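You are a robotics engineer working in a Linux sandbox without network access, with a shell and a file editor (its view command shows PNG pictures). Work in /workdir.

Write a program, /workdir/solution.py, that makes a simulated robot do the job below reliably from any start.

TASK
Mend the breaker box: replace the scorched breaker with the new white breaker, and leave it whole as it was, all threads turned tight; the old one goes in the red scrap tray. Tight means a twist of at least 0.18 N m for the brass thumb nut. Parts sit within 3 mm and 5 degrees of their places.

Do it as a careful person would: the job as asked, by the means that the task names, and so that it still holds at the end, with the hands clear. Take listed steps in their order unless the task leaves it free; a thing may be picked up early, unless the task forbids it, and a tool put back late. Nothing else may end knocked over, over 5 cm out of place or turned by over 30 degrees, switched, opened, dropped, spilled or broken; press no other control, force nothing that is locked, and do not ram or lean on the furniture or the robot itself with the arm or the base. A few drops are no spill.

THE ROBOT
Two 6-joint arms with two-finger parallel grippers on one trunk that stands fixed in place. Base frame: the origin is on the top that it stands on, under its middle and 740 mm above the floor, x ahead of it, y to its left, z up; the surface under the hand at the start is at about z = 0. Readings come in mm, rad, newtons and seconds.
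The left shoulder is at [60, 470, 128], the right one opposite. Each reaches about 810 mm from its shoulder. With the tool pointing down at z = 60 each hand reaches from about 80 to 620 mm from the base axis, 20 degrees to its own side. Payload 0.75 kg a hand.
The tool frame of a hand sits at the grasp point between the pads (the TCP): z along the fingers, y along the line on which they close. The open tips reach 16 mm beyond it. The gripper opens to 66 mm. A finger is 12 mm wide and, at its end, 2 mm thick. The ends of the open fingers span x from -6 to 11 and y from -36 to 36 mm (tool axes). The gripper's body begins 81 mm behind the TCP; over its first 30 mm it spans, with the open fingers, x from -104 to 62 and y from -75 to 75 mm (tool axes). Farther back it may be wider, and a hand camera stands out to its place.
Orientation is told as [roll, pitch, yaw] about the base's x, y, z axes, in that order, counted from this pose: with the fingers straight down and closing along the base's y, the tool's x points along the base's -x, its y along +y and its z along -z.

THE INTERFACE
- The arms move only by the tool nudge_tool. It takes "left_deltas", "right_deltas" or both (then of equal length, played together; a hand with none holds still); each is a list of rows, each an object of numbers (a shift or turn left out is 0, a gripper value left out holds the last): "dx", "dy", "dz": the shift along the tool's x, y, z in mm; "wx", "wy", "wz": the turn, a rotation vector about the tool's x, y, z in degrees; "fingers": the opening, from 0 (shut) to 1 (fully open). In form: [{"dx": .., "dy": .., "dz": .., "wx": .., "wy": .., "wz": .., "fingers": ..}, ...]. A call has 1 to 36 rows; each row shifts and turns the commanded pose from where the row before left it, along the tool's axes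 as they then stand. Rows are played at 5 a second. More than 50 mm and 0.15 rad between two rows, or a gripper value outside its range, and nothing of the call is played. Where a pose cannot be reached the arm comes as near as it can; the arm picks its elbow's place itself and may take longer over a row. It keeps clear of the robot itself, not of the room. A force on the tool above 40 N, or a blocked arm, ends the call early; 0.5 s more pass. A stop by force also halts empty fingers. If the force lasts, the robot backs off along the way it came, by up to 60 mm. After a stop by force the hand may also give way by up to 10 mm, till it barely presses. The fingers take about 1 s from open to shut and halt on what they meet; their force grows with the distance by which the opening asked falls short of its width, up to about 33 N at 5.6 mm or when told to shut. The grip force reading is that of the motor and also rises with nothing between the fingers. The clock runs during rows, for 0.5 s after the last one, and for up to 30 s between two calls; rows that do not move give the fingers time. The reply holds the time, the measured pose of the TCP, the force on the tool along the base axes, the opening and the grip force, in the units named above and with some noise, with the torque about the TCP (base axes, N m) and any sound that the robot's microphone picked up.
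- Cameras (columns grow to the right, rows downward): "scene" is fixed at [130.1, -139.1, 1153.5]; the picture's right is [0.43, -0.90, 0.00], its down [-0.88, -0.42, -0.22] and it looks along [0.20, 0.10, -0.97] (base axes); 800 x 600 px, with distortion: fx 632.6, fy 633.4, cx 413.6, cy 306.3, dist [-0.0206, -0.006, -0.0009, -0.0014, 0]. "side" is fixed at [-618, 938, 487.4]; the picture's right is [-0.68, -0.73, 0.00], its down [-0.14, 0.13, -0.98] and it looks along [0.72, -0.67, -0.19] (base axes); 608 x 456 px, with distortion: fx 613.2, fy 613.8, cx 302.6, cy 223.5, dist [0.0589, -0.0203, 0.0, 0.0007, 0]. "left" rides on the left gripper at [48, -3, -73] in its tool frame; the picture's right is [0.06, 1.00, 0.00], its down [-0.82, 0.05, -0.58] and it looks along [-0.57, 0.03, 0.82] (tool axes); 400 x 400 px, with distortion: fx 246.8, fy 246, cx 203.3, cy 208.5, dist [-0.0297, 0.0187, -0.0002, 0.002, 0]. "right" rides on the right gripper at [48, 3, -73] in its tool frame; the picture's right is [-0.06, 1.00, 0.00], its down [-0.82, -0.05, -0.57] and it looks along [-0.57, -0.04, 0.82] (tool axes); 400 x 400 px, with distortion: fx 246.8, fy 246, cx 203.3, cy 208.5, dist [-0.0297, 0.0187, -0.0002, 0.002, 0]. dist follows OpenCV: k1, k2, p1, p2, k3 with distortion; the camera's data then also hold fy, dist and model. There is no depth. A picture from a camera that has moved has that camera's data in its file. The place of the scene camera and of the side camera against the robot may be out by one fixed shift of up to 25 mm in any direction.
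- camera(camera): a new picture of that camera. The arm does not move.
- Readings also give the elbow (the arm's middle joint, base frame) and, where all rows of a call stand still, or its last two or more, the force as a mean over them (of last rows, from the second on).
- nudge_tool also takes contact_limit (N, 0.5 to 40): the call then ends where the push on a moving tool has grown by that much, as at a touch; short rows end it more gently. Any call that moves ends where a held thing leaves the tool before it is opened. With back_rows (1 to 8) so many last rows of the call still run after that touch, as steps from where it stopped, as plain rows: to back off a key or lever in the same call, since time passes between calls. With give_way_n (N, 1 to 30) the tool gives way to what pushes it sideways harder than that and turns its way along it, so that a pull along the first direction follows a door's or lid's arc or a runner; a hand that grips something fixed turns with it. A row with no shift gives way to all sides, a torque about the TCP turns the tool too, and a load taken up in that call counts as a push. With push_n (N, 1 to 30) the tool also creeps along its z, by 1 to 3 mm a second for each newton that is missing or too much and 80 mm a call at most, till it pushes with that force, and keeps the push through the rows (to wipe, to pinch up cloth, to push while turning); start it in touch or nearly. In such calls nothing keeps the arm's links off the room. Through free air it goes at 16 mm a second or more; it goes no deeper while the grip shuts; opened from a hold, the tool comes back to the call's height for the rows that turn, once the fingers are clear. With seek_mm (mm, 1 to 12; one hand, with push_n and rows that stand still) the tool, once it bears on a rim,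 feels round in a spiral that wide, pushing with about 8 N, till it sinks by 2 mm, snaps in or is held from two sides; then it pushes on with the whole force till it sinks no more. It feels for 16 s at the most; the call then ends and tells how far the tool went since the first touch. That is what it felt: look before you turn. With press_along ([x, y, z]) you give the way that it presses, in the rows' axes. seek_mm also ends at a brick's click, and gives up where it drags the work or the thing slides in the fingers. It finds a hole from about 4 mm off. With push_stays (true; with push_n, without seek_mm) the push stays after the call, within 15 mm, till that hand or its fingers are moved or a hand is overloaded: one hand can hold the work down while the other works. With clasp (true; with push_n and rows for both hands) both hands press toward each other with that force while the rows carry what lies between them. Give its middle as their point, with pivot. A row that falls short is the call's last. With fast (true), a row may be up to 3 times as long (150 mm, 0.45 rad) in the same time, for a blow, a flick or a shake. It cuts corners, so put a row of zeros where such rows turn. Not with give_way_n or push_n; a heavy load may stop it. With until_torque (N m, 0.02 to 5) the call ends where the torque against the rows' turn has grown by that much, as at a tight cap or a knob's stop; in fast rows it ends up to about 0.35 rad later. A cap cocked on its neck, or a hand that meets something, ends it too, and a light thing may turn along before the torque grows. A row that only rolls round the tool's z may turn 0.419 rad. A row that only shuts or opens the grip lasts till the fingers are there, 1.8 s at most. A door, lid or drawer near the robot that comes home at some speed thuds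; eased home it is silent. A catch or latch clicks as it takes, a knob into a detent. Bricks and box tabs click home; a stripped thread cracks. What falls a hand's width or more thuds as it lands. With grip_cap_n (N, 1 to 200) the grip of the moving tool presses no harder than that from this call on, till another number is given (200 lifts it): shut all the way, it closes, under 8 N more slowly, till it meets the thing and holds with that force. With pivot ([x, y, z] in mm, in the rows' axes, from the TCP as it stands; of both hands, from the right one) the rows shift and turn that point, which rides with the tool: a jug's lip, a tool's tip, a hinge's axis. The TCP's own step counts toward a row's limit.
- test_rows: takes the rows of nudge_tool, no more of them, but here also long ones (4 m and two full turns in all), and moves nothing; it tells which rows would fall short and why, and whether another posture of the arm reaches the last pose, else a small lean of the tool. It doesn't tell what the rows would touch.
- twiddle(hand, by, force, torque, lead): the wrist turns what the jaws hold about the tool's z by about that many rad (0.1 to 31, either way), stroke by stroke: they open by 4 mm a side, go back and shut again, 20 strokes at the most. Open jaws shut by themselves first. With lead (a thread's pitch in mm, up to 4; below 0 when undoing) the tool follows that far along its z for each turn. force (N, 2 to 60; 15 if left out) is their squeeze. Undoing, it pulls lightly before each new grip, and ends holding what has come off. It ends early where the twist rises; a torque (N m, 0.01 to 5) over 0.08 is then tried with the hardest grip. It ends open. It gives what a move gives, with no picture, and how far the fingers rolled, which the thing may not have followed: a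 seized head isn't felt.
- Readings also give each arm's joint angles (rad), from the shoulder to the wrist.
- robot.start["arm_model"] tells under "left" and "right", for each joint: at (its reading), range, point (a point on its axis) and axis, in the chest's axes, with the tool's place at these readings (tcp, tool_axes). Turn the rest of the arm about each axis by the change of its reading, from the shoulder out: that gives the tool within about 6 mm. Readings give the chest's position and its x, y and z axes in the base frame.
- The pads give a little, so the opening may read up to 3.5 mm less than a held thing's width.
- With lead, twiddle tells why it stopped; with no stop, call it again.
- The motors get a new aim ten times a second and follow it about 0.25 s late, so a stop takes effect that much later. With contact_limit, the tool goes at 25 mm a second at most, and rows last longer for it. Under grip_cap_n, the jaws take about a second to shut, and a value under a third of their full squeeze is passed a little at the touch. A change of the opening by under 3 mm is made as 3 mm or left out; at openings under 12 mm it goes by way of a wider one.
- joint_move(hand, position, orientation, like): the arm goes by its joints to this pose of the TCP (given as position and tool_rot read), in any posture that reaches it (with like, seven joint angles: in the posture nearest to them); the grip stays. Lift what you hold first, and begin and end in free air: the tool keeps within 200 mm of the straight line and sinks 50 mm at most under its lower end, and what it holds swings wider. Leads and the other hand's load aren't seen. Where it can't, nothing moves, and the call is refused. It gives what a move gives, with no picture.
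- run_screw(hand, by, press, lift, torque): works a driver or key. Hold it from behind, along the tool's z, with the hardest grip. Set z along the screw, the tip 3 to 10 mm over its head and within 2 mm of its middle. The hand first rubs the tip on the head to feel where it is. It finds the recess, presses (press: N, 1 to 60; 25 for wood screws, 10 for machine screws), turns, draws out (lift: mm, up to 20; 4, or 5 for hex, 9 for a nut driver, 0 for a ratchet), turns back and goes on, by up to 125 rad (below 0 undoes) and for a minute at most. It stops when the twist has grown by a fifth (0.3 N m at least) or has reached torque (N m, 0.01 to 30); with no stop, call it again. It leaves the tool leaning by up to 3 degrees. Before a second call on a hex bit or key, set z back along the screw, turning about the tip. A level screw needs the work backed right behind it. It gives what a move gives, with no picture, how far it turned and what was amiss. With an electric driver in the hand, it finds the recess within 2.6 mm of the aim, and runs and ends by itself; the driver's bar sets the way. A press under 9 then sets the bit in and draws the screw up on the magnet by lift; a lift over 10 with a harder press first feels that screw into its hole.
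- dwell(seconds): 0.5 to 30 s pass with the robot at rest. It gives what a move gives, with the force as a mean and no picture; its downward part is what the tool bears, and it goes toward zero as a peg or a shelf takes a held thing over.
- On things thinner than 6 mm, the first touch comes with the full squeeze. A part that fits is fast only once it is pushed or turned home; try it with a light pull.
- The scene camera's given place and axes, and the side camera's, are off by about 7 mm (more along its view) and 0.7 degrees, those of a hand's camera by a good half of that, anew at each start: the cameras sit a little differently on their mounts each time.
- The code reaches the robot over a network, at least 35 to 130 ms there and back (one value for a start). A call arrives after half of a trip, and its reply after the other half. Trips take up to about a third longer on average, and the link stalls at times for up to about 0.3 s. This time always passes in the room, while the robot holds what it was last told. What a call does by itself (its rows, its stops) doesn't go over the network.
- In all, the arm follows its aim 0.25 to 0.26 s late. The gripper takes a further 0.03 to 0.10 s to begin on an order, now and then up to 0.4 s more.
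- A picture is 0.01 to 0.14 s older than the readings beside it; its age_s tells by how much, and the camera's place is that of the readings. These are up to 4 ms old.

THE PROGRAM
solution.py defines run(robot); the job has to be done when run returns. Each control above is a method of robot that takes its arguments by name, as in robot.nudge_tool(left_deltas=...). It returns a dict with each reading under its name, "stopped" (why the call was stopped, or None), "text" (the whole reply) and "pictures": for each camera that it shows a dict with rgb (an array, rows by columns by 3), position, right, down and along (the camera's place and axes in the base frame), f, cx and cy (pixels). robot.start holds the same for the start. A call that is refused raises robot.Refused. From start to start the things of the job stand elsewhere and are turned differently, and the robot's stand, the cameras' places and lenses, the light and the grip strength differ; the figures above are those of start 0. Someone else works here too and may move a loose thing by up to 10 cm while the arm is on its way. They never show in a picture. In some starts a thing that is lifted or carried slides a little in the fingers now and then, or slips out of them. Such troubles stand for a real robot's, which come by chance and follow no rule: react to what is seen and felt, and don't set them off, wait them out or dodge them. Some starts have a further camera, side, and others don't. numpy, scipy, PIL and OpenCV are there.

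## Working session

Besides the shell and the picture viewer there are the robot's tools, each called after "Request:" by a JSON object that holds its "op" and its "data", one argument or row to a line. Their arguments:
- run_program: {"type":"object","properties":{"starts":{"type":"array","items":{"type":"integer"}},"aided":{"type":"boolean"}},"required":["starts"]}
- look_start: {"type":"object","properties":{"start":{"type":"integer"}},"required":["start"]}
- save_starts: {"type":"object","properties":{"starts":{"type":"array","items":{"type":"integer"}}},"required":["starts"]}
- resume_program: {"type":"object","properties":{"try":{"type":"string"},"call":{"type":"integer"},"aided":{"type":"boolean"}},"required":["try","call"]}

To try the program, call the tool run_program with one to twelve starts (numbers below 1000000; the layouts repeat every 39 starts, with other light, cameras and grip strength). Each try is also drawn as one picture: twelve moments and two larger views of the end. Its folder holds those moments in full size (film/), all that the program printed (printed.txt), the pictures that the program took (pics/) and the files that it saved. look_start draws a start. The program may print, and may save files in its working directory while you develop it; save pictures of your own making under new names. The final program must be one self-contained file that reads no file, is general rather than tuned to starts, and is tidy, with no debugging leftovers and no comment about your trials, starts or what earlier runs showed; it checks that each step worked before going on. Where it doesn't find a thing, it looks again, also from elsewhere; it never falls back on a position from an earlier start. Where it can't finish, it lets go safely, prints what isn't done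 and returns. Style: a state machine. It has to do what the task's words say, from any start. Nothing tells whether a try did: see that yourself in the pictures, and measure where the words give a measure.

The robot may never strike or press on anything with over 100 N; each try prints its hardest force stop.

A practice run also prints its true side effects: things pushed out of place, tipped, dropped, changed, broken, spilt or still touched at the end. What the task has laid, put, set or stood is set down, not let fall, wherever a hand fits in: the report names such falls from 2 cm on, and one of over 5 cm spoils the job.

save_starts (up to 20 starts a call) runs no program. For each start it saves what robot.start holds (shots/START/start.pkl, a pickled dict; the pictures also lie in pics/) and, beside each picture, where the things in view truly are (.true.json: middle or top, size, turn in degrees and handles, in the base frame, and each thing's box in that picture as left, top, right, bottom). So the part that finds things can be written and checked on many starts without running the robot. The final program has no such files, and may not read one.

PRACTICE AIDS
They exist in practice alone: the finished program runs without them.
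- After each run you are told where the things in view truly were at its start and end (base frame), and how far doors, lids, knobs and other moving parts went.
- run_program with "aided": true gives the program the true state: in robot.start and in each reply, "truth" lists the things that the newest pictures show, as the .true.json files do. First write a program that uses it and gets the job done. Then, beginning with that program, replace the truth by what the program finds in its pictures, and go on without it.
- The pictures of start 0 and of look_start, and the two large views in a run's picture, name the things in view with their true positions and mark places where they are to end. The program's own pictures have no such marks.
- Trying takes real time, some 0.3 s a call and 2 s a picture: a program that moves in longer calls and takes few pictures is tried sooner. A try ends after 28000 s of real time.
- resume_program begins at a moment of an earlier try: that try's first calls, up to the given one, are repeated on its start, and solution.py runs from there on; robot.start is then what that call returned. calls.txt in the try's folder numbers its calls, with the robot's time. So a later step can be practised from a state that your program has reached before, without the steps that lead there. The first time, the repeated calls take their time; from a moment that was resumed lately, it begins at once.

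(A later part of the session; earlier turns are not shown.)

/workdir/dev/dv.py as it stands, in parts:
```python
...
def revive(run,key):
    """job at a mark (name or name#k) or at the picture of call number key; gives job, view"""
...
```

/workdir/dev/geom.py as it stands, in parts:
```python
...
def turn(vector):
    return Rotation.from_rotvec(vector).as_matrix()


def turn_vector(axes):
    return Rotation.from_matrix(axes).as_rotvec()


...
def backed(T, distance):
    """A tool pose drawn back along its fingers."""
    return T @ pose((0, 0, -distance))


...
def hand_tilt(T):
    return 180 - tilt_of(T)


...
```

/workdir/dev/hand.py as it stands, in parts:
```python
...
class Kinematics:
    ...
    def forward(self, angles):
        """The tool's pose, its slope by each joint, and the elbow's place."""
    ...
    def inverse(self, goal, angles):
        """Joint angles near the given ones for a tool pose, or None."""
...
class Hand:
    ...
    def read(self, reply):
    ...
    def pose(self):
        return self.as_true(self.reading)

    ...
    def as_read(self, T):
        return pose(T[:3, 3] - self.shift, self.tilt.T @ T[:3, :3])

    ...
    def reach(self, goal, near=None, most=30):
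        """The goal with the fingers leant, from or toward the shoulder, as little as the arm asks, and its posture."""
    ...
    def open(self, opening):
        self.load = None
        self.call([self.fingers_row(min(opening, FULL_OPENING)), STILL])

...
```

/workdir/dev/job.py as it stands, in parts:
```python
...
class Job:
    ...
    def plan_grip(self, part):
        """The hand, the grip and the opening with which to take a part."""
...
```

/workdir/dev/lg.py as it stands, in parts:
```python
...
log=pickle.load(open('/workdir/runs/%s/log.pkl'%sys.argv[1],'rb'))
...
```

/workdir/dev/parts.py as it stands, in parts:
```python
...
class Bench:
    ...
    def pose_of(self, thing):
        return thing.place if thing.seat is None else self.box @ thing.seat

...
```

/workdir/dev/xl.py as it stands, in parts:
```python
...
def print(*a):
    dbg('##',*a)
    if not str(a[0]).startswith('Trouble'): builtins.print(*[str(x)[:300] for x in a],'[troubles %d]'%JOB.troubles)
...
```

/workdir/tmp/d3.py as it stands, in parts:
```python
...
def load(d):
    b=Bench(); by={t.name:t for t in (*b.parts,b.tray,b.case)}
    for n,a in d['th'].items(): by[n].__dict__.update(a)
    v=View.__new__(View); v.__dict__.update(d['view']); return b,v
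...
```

```bash
cd /workdir; cat dev/lg.py; python3 - <<'E'
import pickle,numpy as np
for s,n in ((141,221),(145,343),(148,227)):
    L=pickle.load(open('runs/037_start%d/log.pkl'%s,'rb'))
    for i in range(n-3,n+3):
        r=L[i]['rep']; print(s,i,L[i]['name'],r.get('right_position'),r.get('right_contact_force'),r.get('right_elbow'),{k:v for k,v in L[i]['kw'].items() if 'delta' not in k}, len(L[i]['kw'].get('right_deltas',[])))
    print(L[n]['rep']['text'][:700])
E
for s in 141 148; do echo "---- $s"; awk '/^== recover:busbar/{p=1} p{print; n++} n>60{exit}' runs/037_start$s/dbg.txt | cut -c1-200 | grep -v ' box ' ; done
```

```text
import pickle,sys,numpy as np
np.set_printoptions(precision=1,suppress=True,linewidth=220)
log=pickle.load(open('/workdir/runs/%s/log.pkl'%sys.argv[1],'rb'))
for i in range(int(sys.argv[2]),min(int(sys.argv[3]),len(log))):
    l=log[i]; r=l['rep']
    if l['name']=='camera': print(i,'cam',l['kw']['camera']); continue
    if l['name']!='nudge_tool': print(i,l['name'],l['kw']); continue
    s='left' if 'left_deltas' in l['kw'] else 'right'; d=l['kw'][s+'_deltas']
    print(i,s[0],len(d),np.array([sum(x.get(k,0) for x in d) for k in('dx','dy','dz','wx','wy','wz')]),[round(x['fingers']*66) for x in d if 'fingers' in x] or '',{k:v for k,v in l['kw'].items() if 'deltas' not in k} or '','->',r[s+'_position'],np.degrees(r[s+'_tool_rot']),'F',r[s+'_contact_force'],'tz',r[s+'_wrist_torque'][2],'w',r[s+'_grip_width'],r['time_s'],r['stopped'] or '',
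      {k:v for k,v in r.items() if not k.startswith(("left joints","right joints","left_","right_",'chest','text','pictures','truth','stop','time','hardest'))} or '')
141 218 nudge_tool [353.6, -48.1, 158.1] [1.0, 1.4, -5.6] [177.9, -296.9, 351.1] {} 2
141 219 nudge_tool [187.3, 42.0, 154.7] [-4.4, -16.1, -5.2] [119.9, -248.1, 329.0] {} 7
141 220 camera None None None {'camera': 'right'} 0
141 221 nudge_tool [188.4, 41.5, 133.5] [0.7, 3.4, -1.7] [120.9, -248.0, 328.9] {'contact_limit': 20} 10
141 222 nudge_tool [188.5, 41.4, 133.5] [1.8, 7.1, 1.4] [120.9, -248.0, 328.9] {} 4
141 223 nudge_tool [188.7, 40.8, 157.7] [-4.8, -16.4, -5.1] [120.9, -248.0, 328.9] {} 2
time_s: 425.0
left_position: [303.4, 440.4, 292.1]
left_tool_rot: [-0.073, 0.033, 0.01]
left_contact_force: [0.1, -0.7, -0.6]
left_wrist_torque: [-0.01, 0.02, -0.02]
left_grip_width: 34.0
left_grip_force: 0.1
left_joint angles: [0.059, -0.339, 0.0, 1.707, 0.077, 1.801, 0.087]
left_elbow: [17.0, 473.1, 431.0]
right_position: [188.4, 41.5, 133.5]
right_tool_rot: [0.0, 0.056, 0.0]
right_contact_force: [0.7, 3.4, -1.7]
right_wrist_torque: [0.12, -0.12, -0.01]
right_grip_width: 38.8
right_grip_force: 32.5
right_joint angles: [1.304, 0.656, 0.0, 0.902, 0.054, 1.597, 1.306]
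right_elbow: [120.9, -248.0, 328.9]
right joints allow a turn about the tool's z of: [1.745, -4.363]
chest position: [0.0, 0.0
145 340 nudge_tool [353.2, -46.1, 158.6] [2.6, 3.1, -5.1] [177.0, -295.0, 350.0] {} 2
145 341 nudge_tool [186.0, 67.1, 155.2] [-5.2, -16.7, -5.6] [121.9, -220.9, 293.9] {} 7
145 342 camera None None None {'camera': 'right'} 0
145 343 nudge_tool [188.7, 66.9, 134.5] [5.7, 20.7, 2.1] [123.0, -221.1, 292.9] {'contact_limit': 20} 10
145 344 nudge_tool [189.0, 67.2, 133.6] [5.2, 22.0, 2.5] [122.8, -223.0, 296.9] {} 4
145 345 nudge_tool [188.4, 65.6, 157.0] [-3.0, -8.7, -5.4] [123.1, -223.0, 298.1] {} 2
time_s: 742.0
left_position: [314.6, 443.4, 292.7]
left_tool_rot: [-0.063, 0.036, -0.026]
left_contact_force: [-0.4, 0.3, 0.0]
left_wrist_torque: [0.03, 0.01, 0.03]
left_grip_width: 33.7
left_grip_force: 0.0
left_joint angles: [0.054, -0.298, 0.0, 1.669, 0.065, 1.806, 0.044]
left_elbow: [29.1, 472.0, 432.2]
right_position: [188.7, 66.9, 134.5]
right_tool_rot: [-0.004, 0.04, -0.019]
right_contact_force: [5.7, 20.7, 2.1]
right_wrist_torque: [-0.25, 0.11, 0.03]
right_grip_width: 38.9
right_grip_force: 32.7
right_joint angles: [1.321, 0.805, 0.0, 0.63, 0.038, 1.721, 1.346]
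right_elbow: [123.0, -221.1, 292.9]
right joints allow a turn about the tool's z of: [1.571, -4.363]
chest position: [0.1, 0
148 224 nudge_tool [354.3, -46.1, 155.2] [0.9, 0.7, -5.6] [179.0, -291.0, 345.0] {} 2
148 225 nudge_tool [189.5, 54.2, 152.0] [-4.9, -19.1, -5.7] [125.1, -225.9, 300.0] {} 7
148 226 camera None None None {'camera': 'right'} 0
148 227 nudge_tool [189.8, 54.6, 137.6] [4.1, 15.6, 2.6] [125.0, -227.1, 302.2] {'contact_limit': 20} 10
148 228 nudge_tool [189.7, 53.7, 133.6] [5.9, 22.5, 3.4] [124.0, -229.0, 304.2] {} 4
148 229 nudge_tool [189.6, 51.2, 147.5] [-3.6, -10.4, -5.6] [124.0, -229.1, 305.0] {} 2
time_s: 452.2
left_position: [306.4, 440.9, 290.2]
left_tool_rot: [0.01, -0.059, -0.026]
left_contact_force: [0.3, 0.0, -0.8]
left_wrist_torque: [0.01, 0.0, 0.02]
left_grip_width: 34.3
left_grip_force: 0.0
left_joint angles: [0.131, -0.382, 0.0, 1.749, -0.017, 1.719, 0.101]
left_elbow: [4.0, 477.0, 428.9]
right_position: [189.8, 54.6, 137.6]
right_tool_rot: [-0.033, 0.057, -0.023]
right_contact_force: [4.1, 15.6, 2.6]
right_wrist_torque: [-0.22, -0.02, -0.02]
right_grip_width: 38.9
right_grip_force: 32.9
right_joint angles: [1.311, 0.77, 0.0, 0.686, 0.049, 1.733, 1.339]
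right_elbow: [125.0, -227.1, 302.2]
right joints allow a turn about the tool's z of: [1.571, -4.363]
chest position: [0.1, 
---- 141
== recover:busbar 221 t 425.0 shift [-4.3  2.6 -1.7] [ 0.3 -1.5  0.4]
   true [([181.0, 44.0, 112.0], -90.0, 5)]
== park:busbar 222 t 426.3 shift [-4.3  2.6 -1.7] [ 0.3 -1.5  0.4]
   spot [ 259.9 -249.5   12.9] tilt 48 hand 44 5.1s
   225 busbar 0.95 63 [ 0.   0.   0.1 -0.   0.  -0. ] 0.1s
   225 busbar 0.92 57 [  4.3  -0.1   0.5  -0.1 -10.3  -0. ] tilt 39 3.1s
   227 busbar 1.00 66 [ 0.   0.   0.2 -0.   0.   0. ] 0.1s
   push 2 {'rows': 10} d [ 0.4 -0.2 -8.1] F [1.8 1.  3.5] at [ -87.2 -205.6  -43.6   37.3   37.8  -84.4]
   true [([260.0, -267.0, 19.0], -180.0, 90)]
== search:busbar 232 t 454.6 shift [-3.8  0.4 -4.4] [-1.5 -0.5  0.8]
   236 busbar 0.57 31 [-0.1 -0.1 -3.6 -0.7 -0.9  1.4] 0.6s
   236 detect busbar 0.76 68 (array([ 259.4, -264.7,   17.3]), -89, 96) [([260.0, -267.0, 19.0], -180.0, 90)] 27.6s
   239 busbar 0.79 37 [-0.2  0.  -1.5  0.2  0.2  0. ] 0.1s
   239 detect busbar 0.88 60 (array([ 259.4, -265. ,   17. ]), -88, 92) [([260.0, -267.0, 19.0], -180.0, 90)] 28.7s
   true [([260.0, -267.0, 19.0], -180.0, 90)]
== take:busbar 239 t 494.7 shift [ 0.1  2.8 -1. ] [-0.8 -1.5  0.6]
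   grip right lean 92 False open 53.0 tilt 1 yaw 91 0.1s
   243 busbar 0.93 66 [-0.8 -0.1  0.3 -0.2 -0.4 -1. ] tilt 91 1.7s
   245 busbar 0.90 46 [ 2.5 -0.  -0.9 -0.  -7.2  0. ] tilt 84 1.5s
   250 busbar 0.91 41 [-1.2  0.4 -0.1  0.7  1.9  0.9] tilt 86 1.4s
## Trouble: the right hand does not get to its goal.
== recover:busbar 253 t 541.6 shift [-0.1  3.6  0.3] [-1.  -1.5  1.1]
   true [([258.0, -266.0, 19.0], -180.0, 90)]
== take:busbar 256 t 546.6 shift [-0.1  3.6  0.3] [-1.  -1.5  1.1]
   grip right lean 48 False open 46.0 tilt 38 yaw 91 0.1s
   261 busbar 0.99 66 [ 3.1  7.2 -1.7 -1.  -6.  -0.9] tilt 80 1.7s
   263 busbar 0.89 33 [-1.   0.  -0.1 -0.1  8.5 -0.3] tilt 89 1.6s
   268 busbar 0.97 36 [-1.8  2.   0.9 -0.1 -2.5  0.3] tilt 86 1.5s
## Trouble: the right hand does not get to its goal.
== recover:busbar 268 t 564.8 shift [ 6.9  3.2 -2.7] [-1.4 -0.1  2.1]
   true [([258.0, -266.0, 19.0], -180.0, 90)]
== take:busbar 271 t 572.2 shift [ 6.9  3.2 -2.7] [-1.4 -0.1  2.1]
   grip right lean 48 False open 46.0 tilt 38 yaw 91 0.1s
   276 busbar 0.88 53 [ 3.1 -1.3 -1.  -0.7 -2.7  0.1] tilt 84 1.7s
   278 busbar 0.91 30 [ 0.7  0.7 -1.2 -1.   0.8 -0.5] tilt 84 1.4s
   283 busbar 1.00 25 [-1.2  1.2  0.1  0.  -0.7  0. ] tilt 84 1.3s
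## Trouble: the right hand does not get to its goal.
== recover:busbar 283 t 586.7 shift [ 9.5  4.1 -4.6] [-0.9  0.4  4.1]
   true [([259.0, -266.0, 19.0], -180.0, 90)]
== take:busbar 286 t 593.4 shift [ 9.5  4.1 -4.6] [-0.9  0.4  4.1]
   grip right lean 56 False open 53.0 tilt 28 yaw 93 0.1s
   291 busbar 0.88 56 [  2.2 -12.2   2.    1.8  -5.2  -0.3] tilt 78 1.7s
   293 busbar 0.96 50 [ 1.  -0.3  0.2  0.5 -5.   0.2] tilt 73 1.5s
   297 busbar 0.62 24 [  1.5   0.2  -0.6   0.1 -10.5  -0. ] tilt 63 1.4s
== take:busbar 298 t 609.2 shift [-1.6  1.7 -1.1] [-1.  -0.5  1.5]
   grip right lean 48 False open 53.0 tilt 15 yaw 91 0.1s
---- 148
== recover:busbar 227 t 452.2 shift [ 0.  -1.1  3.5] [1.3 0.2 0.4]
   true [([181.0, 56.0, 117.0], -90.0, 5)]
== park:busbar 228 t 453.6 shift [ 0.  -1.1  3.5] [1.3 0.2 0.4]
   spot [ 280.1 -239.7   13. ] tilt 47 hand 44 4.6s
   232 busbar 1.00 67 [-0.  -0.   0.2  0.   0.  -0. ] 0.1s
   232 busbar 1.00 68 [-0.1  0.2 -0.3  0.1  0.8  0.4] tilt 50 3.2s
   234 busbar 1.00 68 [ 0.  -0.   0.1  0.  -0.   0. ] 0.1s
   push 2 {'rows': 10} d [ 0.4 -0.5 -6.8] F [-0.1 -1.4  8.4] at [ -68.6 -190.7  -42.3   36.8   36.6  -84.6]
   true [([279.0, -252.0, 19.0], -179.0, 90)]
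== search:busbar 239 t 484.4 shift [-0.5 -5.3 -0.3] [ 0.2 -1.  -0.5]
   243 busbar 0.62 30 [ 0.  -0.1 -2.6 -0.5 -0.6  1. ] 0.6s
   243 detect busbar 0.84 97 (array([ 278.2, -255.3,   19.1]), -90, 97) [([279.0, -252.0, 19.0], -179.0, 90)] 39.4s
   246 busbar 0.56 30 [ 0.3 -0.2  0.4  1.1  0.9 -1. ] 0.6s
   246 detect busbar 0.88 69 (array([ 278.3, -255.2,   17.5]), -89, 93) [([279.0, -252.0, 19.0], -179.0, 90)] 39.9s
   true [([279.0, -252.0, 19.0], -179.0, 90)]
== take:busbar 246 t 525.1 shift [-0.8 -2.3  0.3] [ 1.  -0.3  0.4]
   grip right lean 92 False open 53.0 tilt 1 yaw 90 0.1s
   250 busbar 0.41 28 [ 2.3  0.2  1.2 -1.8  4.1  3. ] tilt 97 1.7s
## Trouble: the busbar is not where it was.
== recover:busbar 250 t 560.0 shift [-1.3 -1.7  0.5] [ 0.8 -0.3  0.5]
   true [([279.0, -252.0, 19.0], -179.0, 90)]
== search:busbar 253 t 567.0 shift [-1.3 -1.7  0.5] [ 0.8 -0.3  0.5]
   256 busbar 0.64 30 [-0.  -0.1 -2.6 -0.4 -0.6  1.2] 0.6s
   256 detect busbar 0.74 84 (array([ 278.4, -255.2,   18.4]), -90, 95) [([279.0, -252.0, 19.0], -179.0, 90)] 38.7s
   259 busbar 0.56 27 [ 0.1 -0.1 -0.1  0.7  0.7 -0.9] 0.6s
   259 detect busbar 0.65 73 (array([ 278.5, -255.1,   18.1]), -89, 95) [([279.0, -252.0, 19.0], -179.0, 90)] 39.8s
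   true [([279.0, -252.0, 19.0], -179.0, 90)]
== take:busbar 259 t 603.2 shift [-0.9 -1.9  0.3] [ 0.9 -0.4  0.4]
   grip right lean 96 False open 53.0 tilt 1 yaw 90 0.1s
   263 busbar 0.85 67 [ 1.  -0.   0.6 -0.2 -3.6 -0.4] tilt 91 1.4s
   265 busbar 0.92 44 [-1.2  0.6  0.4  0.6  0.4  1. ] tilt 92 1.2s
   268 busbar 0.88 36 [ 1.9 -0.2 -0.1  0.  -2.5  0.2] tilt 89 1.5s
## Trouble: the right hand does not get to its goal.
== recover:busbar 272 t 650.3 shift [-0.6 -1.9  0.3] [ 0.9 -0.2  0.5]
   true [([276.0, -251.0, 19.0], 180.0, 90)]
== take:busbar 275 t 655.5 shift [-0.6 -1.9  0.3] [ 0.9 -0.2  0.5]
   grip right lean 48 False open 46.0 tilt 41 yaw 90 0.1s
   281 busbar 0.96 53 [ 3.4 -3.7 -0.2  0.5 -3.2 -0.9] tilt 86 0.9s
   283 busbar 0.86 31 [ 0.5 -0.4  0.7  0.1  0.9 -0. ] tilt 87 0.8s
   settle 9 [ 0.5  0.8  1.1  0.1 -0.1 -0.2]
   294 busbar 1.00 20 [-0.5 -0.8 -0.5  0.  -0.7  0.1] tilt 86 1.0s
## Trouble: the right hand does not get to its goal.
== recover:busbar 294 t 677.1 shift [-1.2 -6.3 -2.4] [ 0.6 -1.  -0.2]
   true [([275.0, -251.0, 19.0], 180.0, 90)]
== take:busbar 297 t 683.0 shift [-1.2 -6.3 -2.4] [ 0.6 -1.  -0.2]
   grip right lean 48 False open 46.0 tilt 39 yaw 89 0.0s
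   302 busbar 0.97 68 [ 0.2 -0.1 -2.1 -0.2 -6.6 -0.2] tilt 80 0.8s
```

```bash
cd /workdir; for s in 142; do echo "---- $s"; awk '/^== park:right/{p=1} p{print; n++} n>30{exit}' runs/037_start$s/dbg.txt | cut -c1-200 ; done; python3 dev/lg.py 037_start142 180 193 | cut -c1-260; echo; awk '/^== park:left/{p=1} p{print; n++} n>40{exit}' runs/037_start145/dbg.txt | cut -c1-200 | grep -v ' box '; awk '/^== park:cover/{p=1} p{print; n++} n>34{exit}' runs/037_start143/dbg.txt | cut -c1-200 | grep -v ' box '
```

```text
---- 142
== park:right 171 t 340.7 shift [ 3.1 -8.4 -0.5] [-2.1  1.   2.7]
   spot [ 240.  -200.    12.1] tilt 0 hand 1 0.1s
   ! 174 {'heard': 'thud'}
DROP ('right', 'park') [ 283.3 -154.2  149.6]
## Trouble: injected: held thing left tool.
   true [([321.0, 121.0, 20.0], 25.0, 0), ([244.0, -172.0, 22.0], 137.0, 43)]
== recover:right 174 t 345.4 shift [ 3.1 -8.4 -0.5] [-2.1  1.   2.7]
   true [([321.0, 121.0, 20.0], 25.0, 0), ([244.0, -172.0, 22.0], 137.0, 43)]
== search:right 176 t 347.9 shift [ 3.1 -8.4 -0.5] [-2.1  1.   2.7]
   179 box 0.75 274 [ 0.3  1.7  0.3  0.1 -0.2  0.1] 0.3s
   179 left thumb nut 0.19 20 [ 0.1 -0.1 -0.3  0.1  0.1 -0. ] 0.6s
   179 detect right thumb nut 0.92 106 (array([ 243.2, -173. ,   21.2]), -143, 44) [([321.0, 121.0, 20.0], 25.0, 0), ([244.0, -172.0, 22.0], 137.0, 43)] 23.1s
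   182 box 0.74 290 [-0.2  1.   0.4 -0.3  0.   0. ] 0.4s
   182 left thumb nut 0.16 20 [-1.1  1.3 11.8 -1.  -0.8 -0. ] 0.6s
   182 detect right thumb nut 1.00 90 (array([ 242.3, -171.7,   22.4]), -125, 44) [([321.0, 121.0, 20.0], 25.0, 0), ([244.0, -172.0, 22.0], 137.0, 43)] 23.3s
   true [([321.0, 121.0, 20.0], 25.0, 0), ([244.0, -172.0, 22.0], 137.0, 43)]
== take:right 182 t 377.8 shift [ 5.4 -9.8  0.2] [-2.3  1.   2.9]
   grip right lean 0 True open 38.5 tilt 44 yaw 55 1.8s
## Trouble: the right hand cannot reach its goal.
== recover:right 184 t 406.2 shift [ 5.4 -9.8  0.2] [-2.3  1.   2.9]
   true [([321.0, 121.0, 20.0], 25.0, 0), ([244.0, -172.0, 22.0], 137.0, 43)]
== take:right 187 t 410.5 shift [ 5.4 -9.8  0.2] [-2.3  1.   2.9]
   grip right lean 0 True open 38.5 tilt 44 yaw 55 0.7s
## Trouble: the right hand cannot reach its goal.
== recover:right 189 t 413.8 shift [ 5.4 -9.8  0.2] [-2.3  1.   2.9]
   true [([321.0, 121.0, 20.0], 25.0, 0), ([244.0, -172.0, 22.0], 137.0, 43)]
== take:right 192 t 418.1 shift [ 5.4 -9.8  0.2] [-2.3  1.   2.9]
   grip right lean 0 True open 38.5 tilt 44 yaw 55 0.7s
## Trouble: the right hand cannot reach its goal.
== recover:right 194 t 421.4 shift [ 5.4 -9.8  0.2] [-2.3  1.   2.9]
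   true [([321.0, 121.0, 20.0], 25.0, 0), ([244.0, -172.0, 22.0], 137.0, 43)]
180 r 7 [106.9  18.6  26.8  -0.1  -0.   -4. ]   -> [195.0, -236.9, 139.5] [ 0.2 -2.8 55.3] F [4.6, 6.7, 1.2] tz -0.08 w 65.9 376.8  
181 r 2 [0. 0. 0. 0. 0. 0.] [66]  -> [194.3, -237.3, 138.6] [ 0.2 -2.8 55.4] F [5.3, 7.1, 2.1] tz -0.01 w 65.9 377.8  
182 cam right
183 r 4 [-35.    9.2  20.9   1.8 -15.3   2.4]   -> [208.1, -201.2, 123.6] [ -1.2 -18.   53.4] F [3.8, 7.2, -0.1] tz -0.03 w 65.9 404.9  
184 r 2 [0. 0. 0. 0. 0. 0.] [38]  -> [208.2, -201.3, 123.5] [ -1.3 -18.1  53.4] F [3.0, 4.3, -0.3] tz -0.01 w 38.9 406.2  
185 r 4 [-1.   0.2  2.1  0.1  0.4 -0. ]   -> [208.5, -200.8, 123.6] [ -1.3 -18.3  53.4] F [-0.9, -0.9, 1.6] tz -0.07 w 38.9 407.7  
186 r 2 [0. 0. 0. 0. 0. 0.] [49]  -> [208.4, -200.7, 123.6] [ -1.2 -18.3  53.5] F [-2.0, -3.6, -1.0] tz 0.02 w 48.9 408.9  
187 r 5 [ -2.8   0.4 -27.8   0.1   6.3  -0.3]   -> [203.4, -206.6, 149.6] [ -1.6 -12.   53.6] F [-3.6, -6.0, -3.0] tz 0.02 w 48.9 410.5  
188 r 3 [ 1.6 -1.5 26.3 -0.1 -6.9  0.6]   -> [209.4, -201.5, 125.2] [ -1.4 -18.2  53.2] F [3.2, 6.4, 2.1] tz -0.03 w 48.9 412.6  
189 r 2 [0. 0. 0. 0. 0. 0.] [38]  -> [209.1, -201.0, 124.6] [ -1.3 -18.3  53.1] F [3.5, 7.7, 1.4] tz 0.0 w 38.9 413.8  
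190 r 4 [-1.1  0.7  2.5 -0.   0.4  0.1]   -> [209.5, -200.5, 124.6] [ -1.2 -18.5  53. ] F [-0.9, -0.5, 1.8] tz 0.04 w 38.9 415.2  
191 r 2 [0. 0. 0. 0. 0. 0.] [49]  -> [209.5, -200.5, 124.6] [ -1.2 -18.5  53. ] F [-0.4, -1.6, 1.8] tz 0.03 w 48.9 416.4  
192 r 5 [ -2.8   0.2 -27.7   0.2   6.3  -0.2]   -> [203.9, -206.1, 149.5] [ -1.7 -12.1  53.2] F [-3.0, -4.6, -4.1] tz 0.03 w 48.9 418.1  

== park:left 106 t 226.0 shift [-0.6  0.   0.6] [ 1.3  1.  -2.1]
   spot [310.  110.   12.1] tilt 0 hand 0 0.0s
   ! 109 {'heard': 'thud'}
DROP ('left', 'park') [313.2  71.5 147.2]
## Trouble: injected: held thing left tool.
   true [([313.0, 114.0, 20.0], 31.0, 180), ([318.0, -126.0, 81.0], -90.0, 0)]
== recover:left 109 t 231.9 shift [-0.6  0.   0.6] [ 1.3  1.  -2.1]
   true [([313.0, 114.0, 20.0], 31.0, 180), ([318.0, -126.0, 81.0], -90.0, 0)]
== search:left 111 t 234.4 shift [-0.6  0.   0.6] [ 1.3  1.  -2.1]
   114 left thumb nut 0.00 0 [ 0.  -0.   0.2  0.   0.   0. ] 0.6s
   114 detect left thumb nut 0.82 75 (array([309.4, 109.2,  23.4]), -38, 179) [([313.0, 114.0, 20.0], 31.0, 180), ([318.0, -126.0, 81.0], -90.0, 0)] 21.5s
   117 left thumb nut 0.03 3 [-0.1  0.  -1.5  0.1  0.   0. ] 0.6s
   117 detect left thumb nut 0.95 143 (array([309.8, 109. ,  19.3]), -162, 179) [([313.0, 114.0, 20.0], 31.0, 180), ([318.0, -126.0, 81.0], -90.0, 0)] 20.4s
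   true [([313.0, 114.0, 20.0], 31.0, 180), ([318.0, -126.0, 81.0], -90.0, 0)]
== take:left 117 t 262.9 shift [0.1 0.7 1.7] [ 1.4  1.1 -2.3]
   grip left lean 132 False open 31.5 tilt 49 yaw -50 1.9s
   121 left thumb nut 0.66 101 [-10.7   0.7  -0.1   1.6  -1.2  -8.9] 0.7s
## Trouble: the left hand cannot reach its goal.
== recover:left 121 t 291.2 shift [-9.  -7.6  4.5] [ 0.4 -3.5  2.6]
   true [([313.0, 114.0, 20.0], 31.0, 180), ([318.0, -126.0, 81.0], -90.0, 0)]
== take:left 124 t 297.7 shift [-9.  -7.6  4.5] [ 0.4 -3.5  2.6]
   grip left lean -148 False open 38.5 tilt 31 yaw 27 0.9s
   129 left thumb nut 0.82 97 [11.5 -8.2  4.7  0.3 -3.1 -8.1] 0.9s
   131 left thumb nut 0.70 74 [-4.6 -0.5 -1.3 -0.1  1.   0. ] 0.8s
   138 left thumb nut 0.97 70 [-2.1  0.8  1.1  0.  -1.  -0. ] 0.1s
== lift:left 141 t 319.0 shift [-9.  -7.6  4.5] [ 0.4 -3.5  2.6]
   143 left thumb nut 0.46 26 [ 0.   0.  -0.6  0.   0.   0. ] 0.1s
   143 left thumb nut 0.96 54 [ 0.1 -0.  -0.8 -0.1 -0.1 -0. ] 0.1s
   true [([314.0, 114.0, 40.0], 31.0, 180), ([318.0, -126.0, 81.0], -90.0, 0)]
== park:left 143 t 320.9 shift [-9.  -7.6  4.5] [ 0.4 -3.5  2.6]
   spot [302.2 111.7  26.1] tilt 96 hand 52 0.2s
   146 left thumb nut 0.45 25 [-0.   0.   0.5  0.   0.   0. ] 1.1s
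   146 left thumb nut 0.48 27 [-0.2  0.   0.7  0.1  0.   0. ] 1.1s
== park:cover 212 t 407.2 shift [  6.  -12.7   0.9] [-1.8  3.9 -0.2]
   spot [ 110. -190.    0.] tilt 0 hand 0 0.0s
DROP ('cover', 'park') [223.7 -58.1 177.2]
## Trouble: injected: held thing left tool.
   true [([251.0, -52.0, 73.0], -80.0, 35)]
== recover:cover 215 t 412.2 shift [  6.  -12.7   0.9] [-1.8  3.9 -0.2]
   true [([251.0, -52.0, 73.0], -80.0, 35)]
== search:cover 217 t 414.8 shift [  6.  -12.7   0.9] [-1.8  3.9 -0.2]
   220 cover 0.16 99 [ 1.5  0.6 -2.7 -0.6  2.  -0.1] 2.0s
   220 detect cover 0.41 331 (array([254.1, -54.2,  89.8]), 10, 33) [([251.0, -52.0, 73.0], -80.0, 35)] 28.4s
   225 cover 0.26 203 [ 1.9 -1.3 -3.8  0.8  1.1 -0.5] 2.1s
   225 detect cover 0.63 272 (array([265.7, -52.8,  40.3]), -171, 2) [([251.0, -52.0, 73.0], -80.0, 35)] 24.0s
   228 cover 0.27 160 [ 1.6  1.3 -2.6 -1.7  1.8 -0.8] 2.0s
   228 detect cover 0.41 237 (array([338.6, -32.7,  64.2]), 9, 9) [([251.0, -52.0, 73.0], -80.0, 35)] 29.7s
   232 cover 0.31 222 [-0.8 -2.3 -4.2 -0.3 -0.   0. ] 1.9s
   232 detect cover 0.35 239 (array([265.1, -49.3,  99.6]), 7, 15) [([251.0, -52.0, 73.0], -80.0, 35)] 28.5s
   236 cover 0.00 0 [ 0. -0.  0.  0.  0. -0.] 0.1s
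   236 detect cover 0.19 46 (array([ -83.8, -270.9,   23.4]), 3, 4) [([251.0, -52.0, 73.0], -80.0, 35)] 5.4s
   239 cover 0.30 197 [-1.3 -0.4 -5.2  0.8 -1.  -0.2] 1.8s
   239 detect cover 0.88 516 (array([254.5, -53.4,  73.9]), 9, 35) [([251.0, -52.0, 73.0], -80.0, 35)] 7.5s
   242 cover 0.28 178 [ 0.6  0.2 -1.3 -1.4  1.  -1. ] 1.9s
   242 detect cover 0.41 222 (array([340.5, -31.7,  66.8]), 9, 12) [([251.0, -52.0, 73.0], -80.0, 35)] 28.9s
   246 cover 0.31 227 [-1.  -0.5 -3.7  1.6 -1.8  0.1] 2.1s
   246 detect cover 0.42 222 (array([249.9, -40.2,  93.3]), 10, 42) [([251.0, -52.0, 73.0], -80.0, 35)] 18.0s
   249 cover 0.00 0 [ 0. -0.  0.  0.  0. -0.] 0.0s
   249 detect cover 0.00 0 (array([274.3, -59.7, 139.8]), -12, 42) [([251.0, -52.0, 73.0], -80.0, 35)] 0.7s
```

```bash
cd /workdir; cat dev/dv.py; cat dev/geom.py | sed -n 1,103p; cat dev/head.py
```

```text
# dev helpers
import sys,pickle,os,glob,time
for _f in ('head','geom','vis','hand','parts','job'): exec(open(f'/workdir/dev/{_f}.py').read())
np.set_printoptions(precision=1,suppress=True,linewidth=200)
def tw(T): v=to_twist(T); return np.r_[v[:3],np.degrees(v[3:])]
def rd(rep,side): return pose(rep[side+'_position'],Rotation.from_euler('xyz',rep[side+'_tool_rot']).as_matrix()@TOOL_DOWN)
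def shots(path):
    log=pickle.load(open(path,'rb')); last=log[0]['rep']; out=[]
    for i,l in enumerate(log[1:],1):
        if l['name']=='camera':
            side=l['kw']['camera']
            out.append(dict(i=i,side=side,tag=l.get('tag'),pic=l['rep']['pictures'][side],rep=last,truth=l['rep'].get('truth')))
        elif 'left_position' in l['rep']: last=l['rep']
    return out
def handview(s,mount,T=None):
    T=rd(s['rep'],s['side']) if T is None else T; v=View(s['pic'],T@mount); w=s['rep'][s['side']+'_grip_width']
    v.free[v.shadow([apply(T,(FINGER_HULL+(0,w/2,0))*(1,k,1)) for k in(-1,1)])]=0; return v
def draw(view,items,sc=2,rot=True,txt='',others=()):
    im=(255*(view.smooth[...,::-1]/255.)**.7).astype(np.uint8); im=cv2.resize(im,None,fx=sc,fy=sc,interpolation=cv2.INTER_CUBIC)
    for k,(solid,T) in enumerate(items):
        if T is None: continue
        o=Outline(view,solid,T,[x for j,x in enumerate(items) if j!=k and x[1] is not None]+list(others))
        if len(o.points)==0: continue
        px,n,off,w=o.edges(view,T,2); ok=((np.abs(off)<.9)&(w>.1)).any(1)
        for u,g in zip(px,ok): cv2.circle(im,tuple(int(round(((v+.5)*sc-.5)*16)) for v in u),16 if sc>1.3 else 10,(0,255,0) if g else (255,0,255),-1,cv2.LINE_AA,4)
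    if rot and im.shape[0]==im.shape[1]: im=cv2.rotate(im,cv2.ROTATE_180)
    cv2.putText(im,txt,(4,16),0,.5,(0,255,255),1); return im
def mont(ims,cols,out='/workdir/tmp/a.png'):
    h=max(i.shape[0] for i in ims); w=max(i.shape[1] for i in ims)
    ims=[cv2.copyMakeBorder(i,0,h-i.shape[0],0,w-i.shape[1],0) for i in ims]
    while len(ims)%cols: ims.append(np.zeros_like(ims[0]))
    cv2.imwrite(out,np.vstack([np.hstack(ims[i:i+cols]) for i in range(0,len(ims),cols)]))
ATTR=('place','seat','last_seen','astray','done','loosened','misses')
def things(j): return [*j.bench.parts,j.bench.tray,j.bench.case]
class _R: pass
_logs={}
def logof(run):
    if run not in _logs: _logs[run]=(pickle.load(open('/workdir/runs/%s/log.pkl'%run,'rb')),pickle.load(open('/workdir/runs/%s/marks.pkl'%run,'rb')))
    return _logs[run]
def revive(run,key):
    """job at a mark (name or name#k) or at the picture of call number key; gives job, view"""
    log,marks=logof(run); r=_R(); r.start={**marks[0][3],**log[0]['rep']}; j=Job(r); base=marks[0][1]
    if isinstance(key,str): nm,_,k=key.partition('#'); blob=[m for m in marks if m[0]==nm][int(k or 0)][2]
    else: blob=log[key-base]['snap']
    th,hs,d,side,part=pickle.loads(blob); by={t.name:t for t in things(j)}
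    for n,a in th.items(): by[n].__dict__.update(a)
    for s,H in j.hands.items(): H.__dict__.update(hs[s]); H.load=by.get(H.load); H.grip=H.grip and Grip(*H.grip)
    j.__dict__.update(d); j.hand=j.hands[side]; j.part=by.get(part)
    if isinstance(key,str): return j,None
    r.camera=lambda camera: log[key-base]['rep']; return j,j.hand.look()
def overlay(run,key,sc=1.5,fix=True):
    j,v=revive(run,key)
    if fix:
        try: v=j.look(wide=True)
        except Trouble: pass
    return draw(v,j.bench.scene()[1:]+j.hand.carried,sc,txt='%s %d'%(run,key))
def raw(run,key,sc=1.5):
    log,marks=logof(run); p=list(log[key-marks[0][1]]['rep']['pictures'].values())[0]
    return draw(View(p),[],sc,txt='%s %d'%(run,key))
# --------------------------------------------------------------------------
# Poses are 4 x 4 matrices in mm.  A twist is [shift, rotation vector].
# --------------------------------------------------------------------------
TOOL_DOWN = np.diag([-1.0, 1.0, -1.0])
inv = np.linalg.inv


def pose(place=(0, 0, 0), axes=None):
    T = np.eye(4)
    T[:3, 3] = place
    if axes is not None:
        T[:3, :3] = axes
    return T


def turn(vector):
    return Rotation.from_rotvec(vector).as_matrix()


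def turn_vector(axes):
    return Rotation.from_matrix(axes).as_rotvec()


def turned(x=0.0, y=0.0, z=0.0):
    """A pure turn, by a rotation vector in degrees."""
    return pose(axes=turn(np.radians((x, y, z))))


def flat(x, y, z, yaw=0.0):
    """Pose of a level thing; yaw in degrees."""
    return pose((x, y, z)) @ turned(z=yaw)


def hand_pose(x, y, z, yaw):
    """Tool pose with the fingers down."""
    return flat(x, y, z, yaw) @ pose(axes=TOOL_DOWN)


def apply(T, points):
    return np.asarray(points, float) @ T[:3, :3].T + T[:3, 3]


def from_twist(v):
    return pose(v[:3], turn(v[3:]))


def to_twist(T):
    return np.r_[T[:3, 3], turn_vector(T[:3, :3])]


def raised(T, height):
    return pose((0, 0, height)) @ T


def backed(T, distance):
    """A tool pose drawn back along its fingers."""
    return T @ pose((0, 0, -distance))


def swung(T, point, vector):
    """T turned about a point by a rotation vector, both in the frame that T is given in."""
    return pose(point, turn(vector)) @ pose(-np.asarray(point, float)) @ T


def yaw_of(T):
    return math.degrees(math.atan2(T[1, 0] - T[0, 1], T[0, 0] + T[1, 1]))


def hand_yaw(T):
    return yaw_of(T @ pose(axes=TOOL_DOWN))


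def tilt_of(T):
    return math.degrees(math.acos(np.clip(T[2, 2], -1, 1)))


def hand_tilt(T):
    return 180 - tilt_of(T)


def apart(one, other):
    """Distance and angle in degrees between two poses."""
    twist = to_twist(inv(one) @ other)
    return np.linalg.norm(twist[:3]), math.degrees(np.linalg.norm(twist[3:]))


def wrap(degrees):
    return (degrees + 180) % 360 - 180


def spread(shift, angle):
    """Standard deviations of a twist, from mm and degrees."""
    return np.r_[np.broadcast_to(shift, 3), np.radians(np.broadcast_to(angle, 3))]


def unit(vectors):
    return vectors / np.maximum(np.linalg.norm(vectors, axis=-1, keepdims=True), 1e-9)


def lattice(*ranges):
    return np.array(list(itertools.product(*ranges)), float)


"""Replace the scorched breaker in the breaker box.

The thumb nuts, the cover and the busbar come off and are parked, the scorched breaker goes into the scrap tray, and
the box is built up again round the new breaker.  The arms are soft, so every close move is corrected by the hand's
camera, which fits edge models of the parts to its pictures.  The state machine is the class Job at the end.
"""
import collections
import functools
import itertools
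import math

import cv2
import numpy as np
from scipy.optimize import least_squares
from scipy.spatial.transform import Rotation
```

```bash
cd /workdir; cat > tmp/q1.py <<'E'
exec(open('/workdir/dev/dv.py').read())
j,_=revive('037_start142','recover:right#1')
h=j.hands['right']; part=j.part
hand,grip,opening=j.plan_grip(part)
g=backed(j.bench.pose_of(part)@grip.pose,60)
print(np.degrees(h.arm.range).T)
print('now',np.degrees(h.angles),h.pose[:3,3],hand_tilt(h.pose))
L,a=h.reach(g); print('goal',np.degrees(a),L[:3,3],hand_tilt(L),hand_tilt(g), h.arm.forward(a)[2])
goal,start=h.as_read(L),h.reading
spin=turn_vector(goal[:3,:3]@start[:3,:3].T); line=goal[:3,3]-start[:3,3]; q=h.angles
for p in np.linspace(0,1,8):
    q=h.arm.inverse(pose(start[:3,3]+p*line,turn(p*spin)@start[:3,:3]),q); print(np.degrees(q),h.arm.forward(q)[2])
E
python3 tmp/q1.py
```

```text
[[-175. -104.    2. -175. -105. -175.]
 [ 175.   70.  178.  175.  126.  175.]]
now [ 64.1 -16.6 130.1  -6.1  49.2  14.2] [ 213.6 -211.1  123.7] 15.744946656512695
goal [  69.6  -16.7  161.2 -144.2   23.5  157.3] [ 215.  -211.    76.9] 53.603417369471146 43.62365342442408 [  50.  -497.4  432.6]
[ 64.1 -16.6 130.1  -6.1  49.2  14.2] [  47.6 -496.   432.7]
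[ 64.7 -18.9 134.8  -8.4  41.5  16.9] [  42.8 -506.9  431.3]
[ 65.4 -20.7 139.6 -12.   33.5  20.9] [  39.2 -515.9  429.8]
[ 66.1 -22.  144.3 -18.4  25.3  27.9] [  37.  -522.2  428.7]
[ 66.9 -22.5 148.8 -32.   17.3  42. ] [  36.7 -525.1  428.1]
[ 67.7 -22.  153.2 -66.6  11.4  77.4] [  38.4 -523.2  428.6]
[  68.7  -20.3  157.4 -118.9   13.7  130.8] [  42.7 -514.8  430.2]
[  69.6  -16.7  161.2 -144.2   23.5  157.3] [  50.  -497.4  432.6]
```

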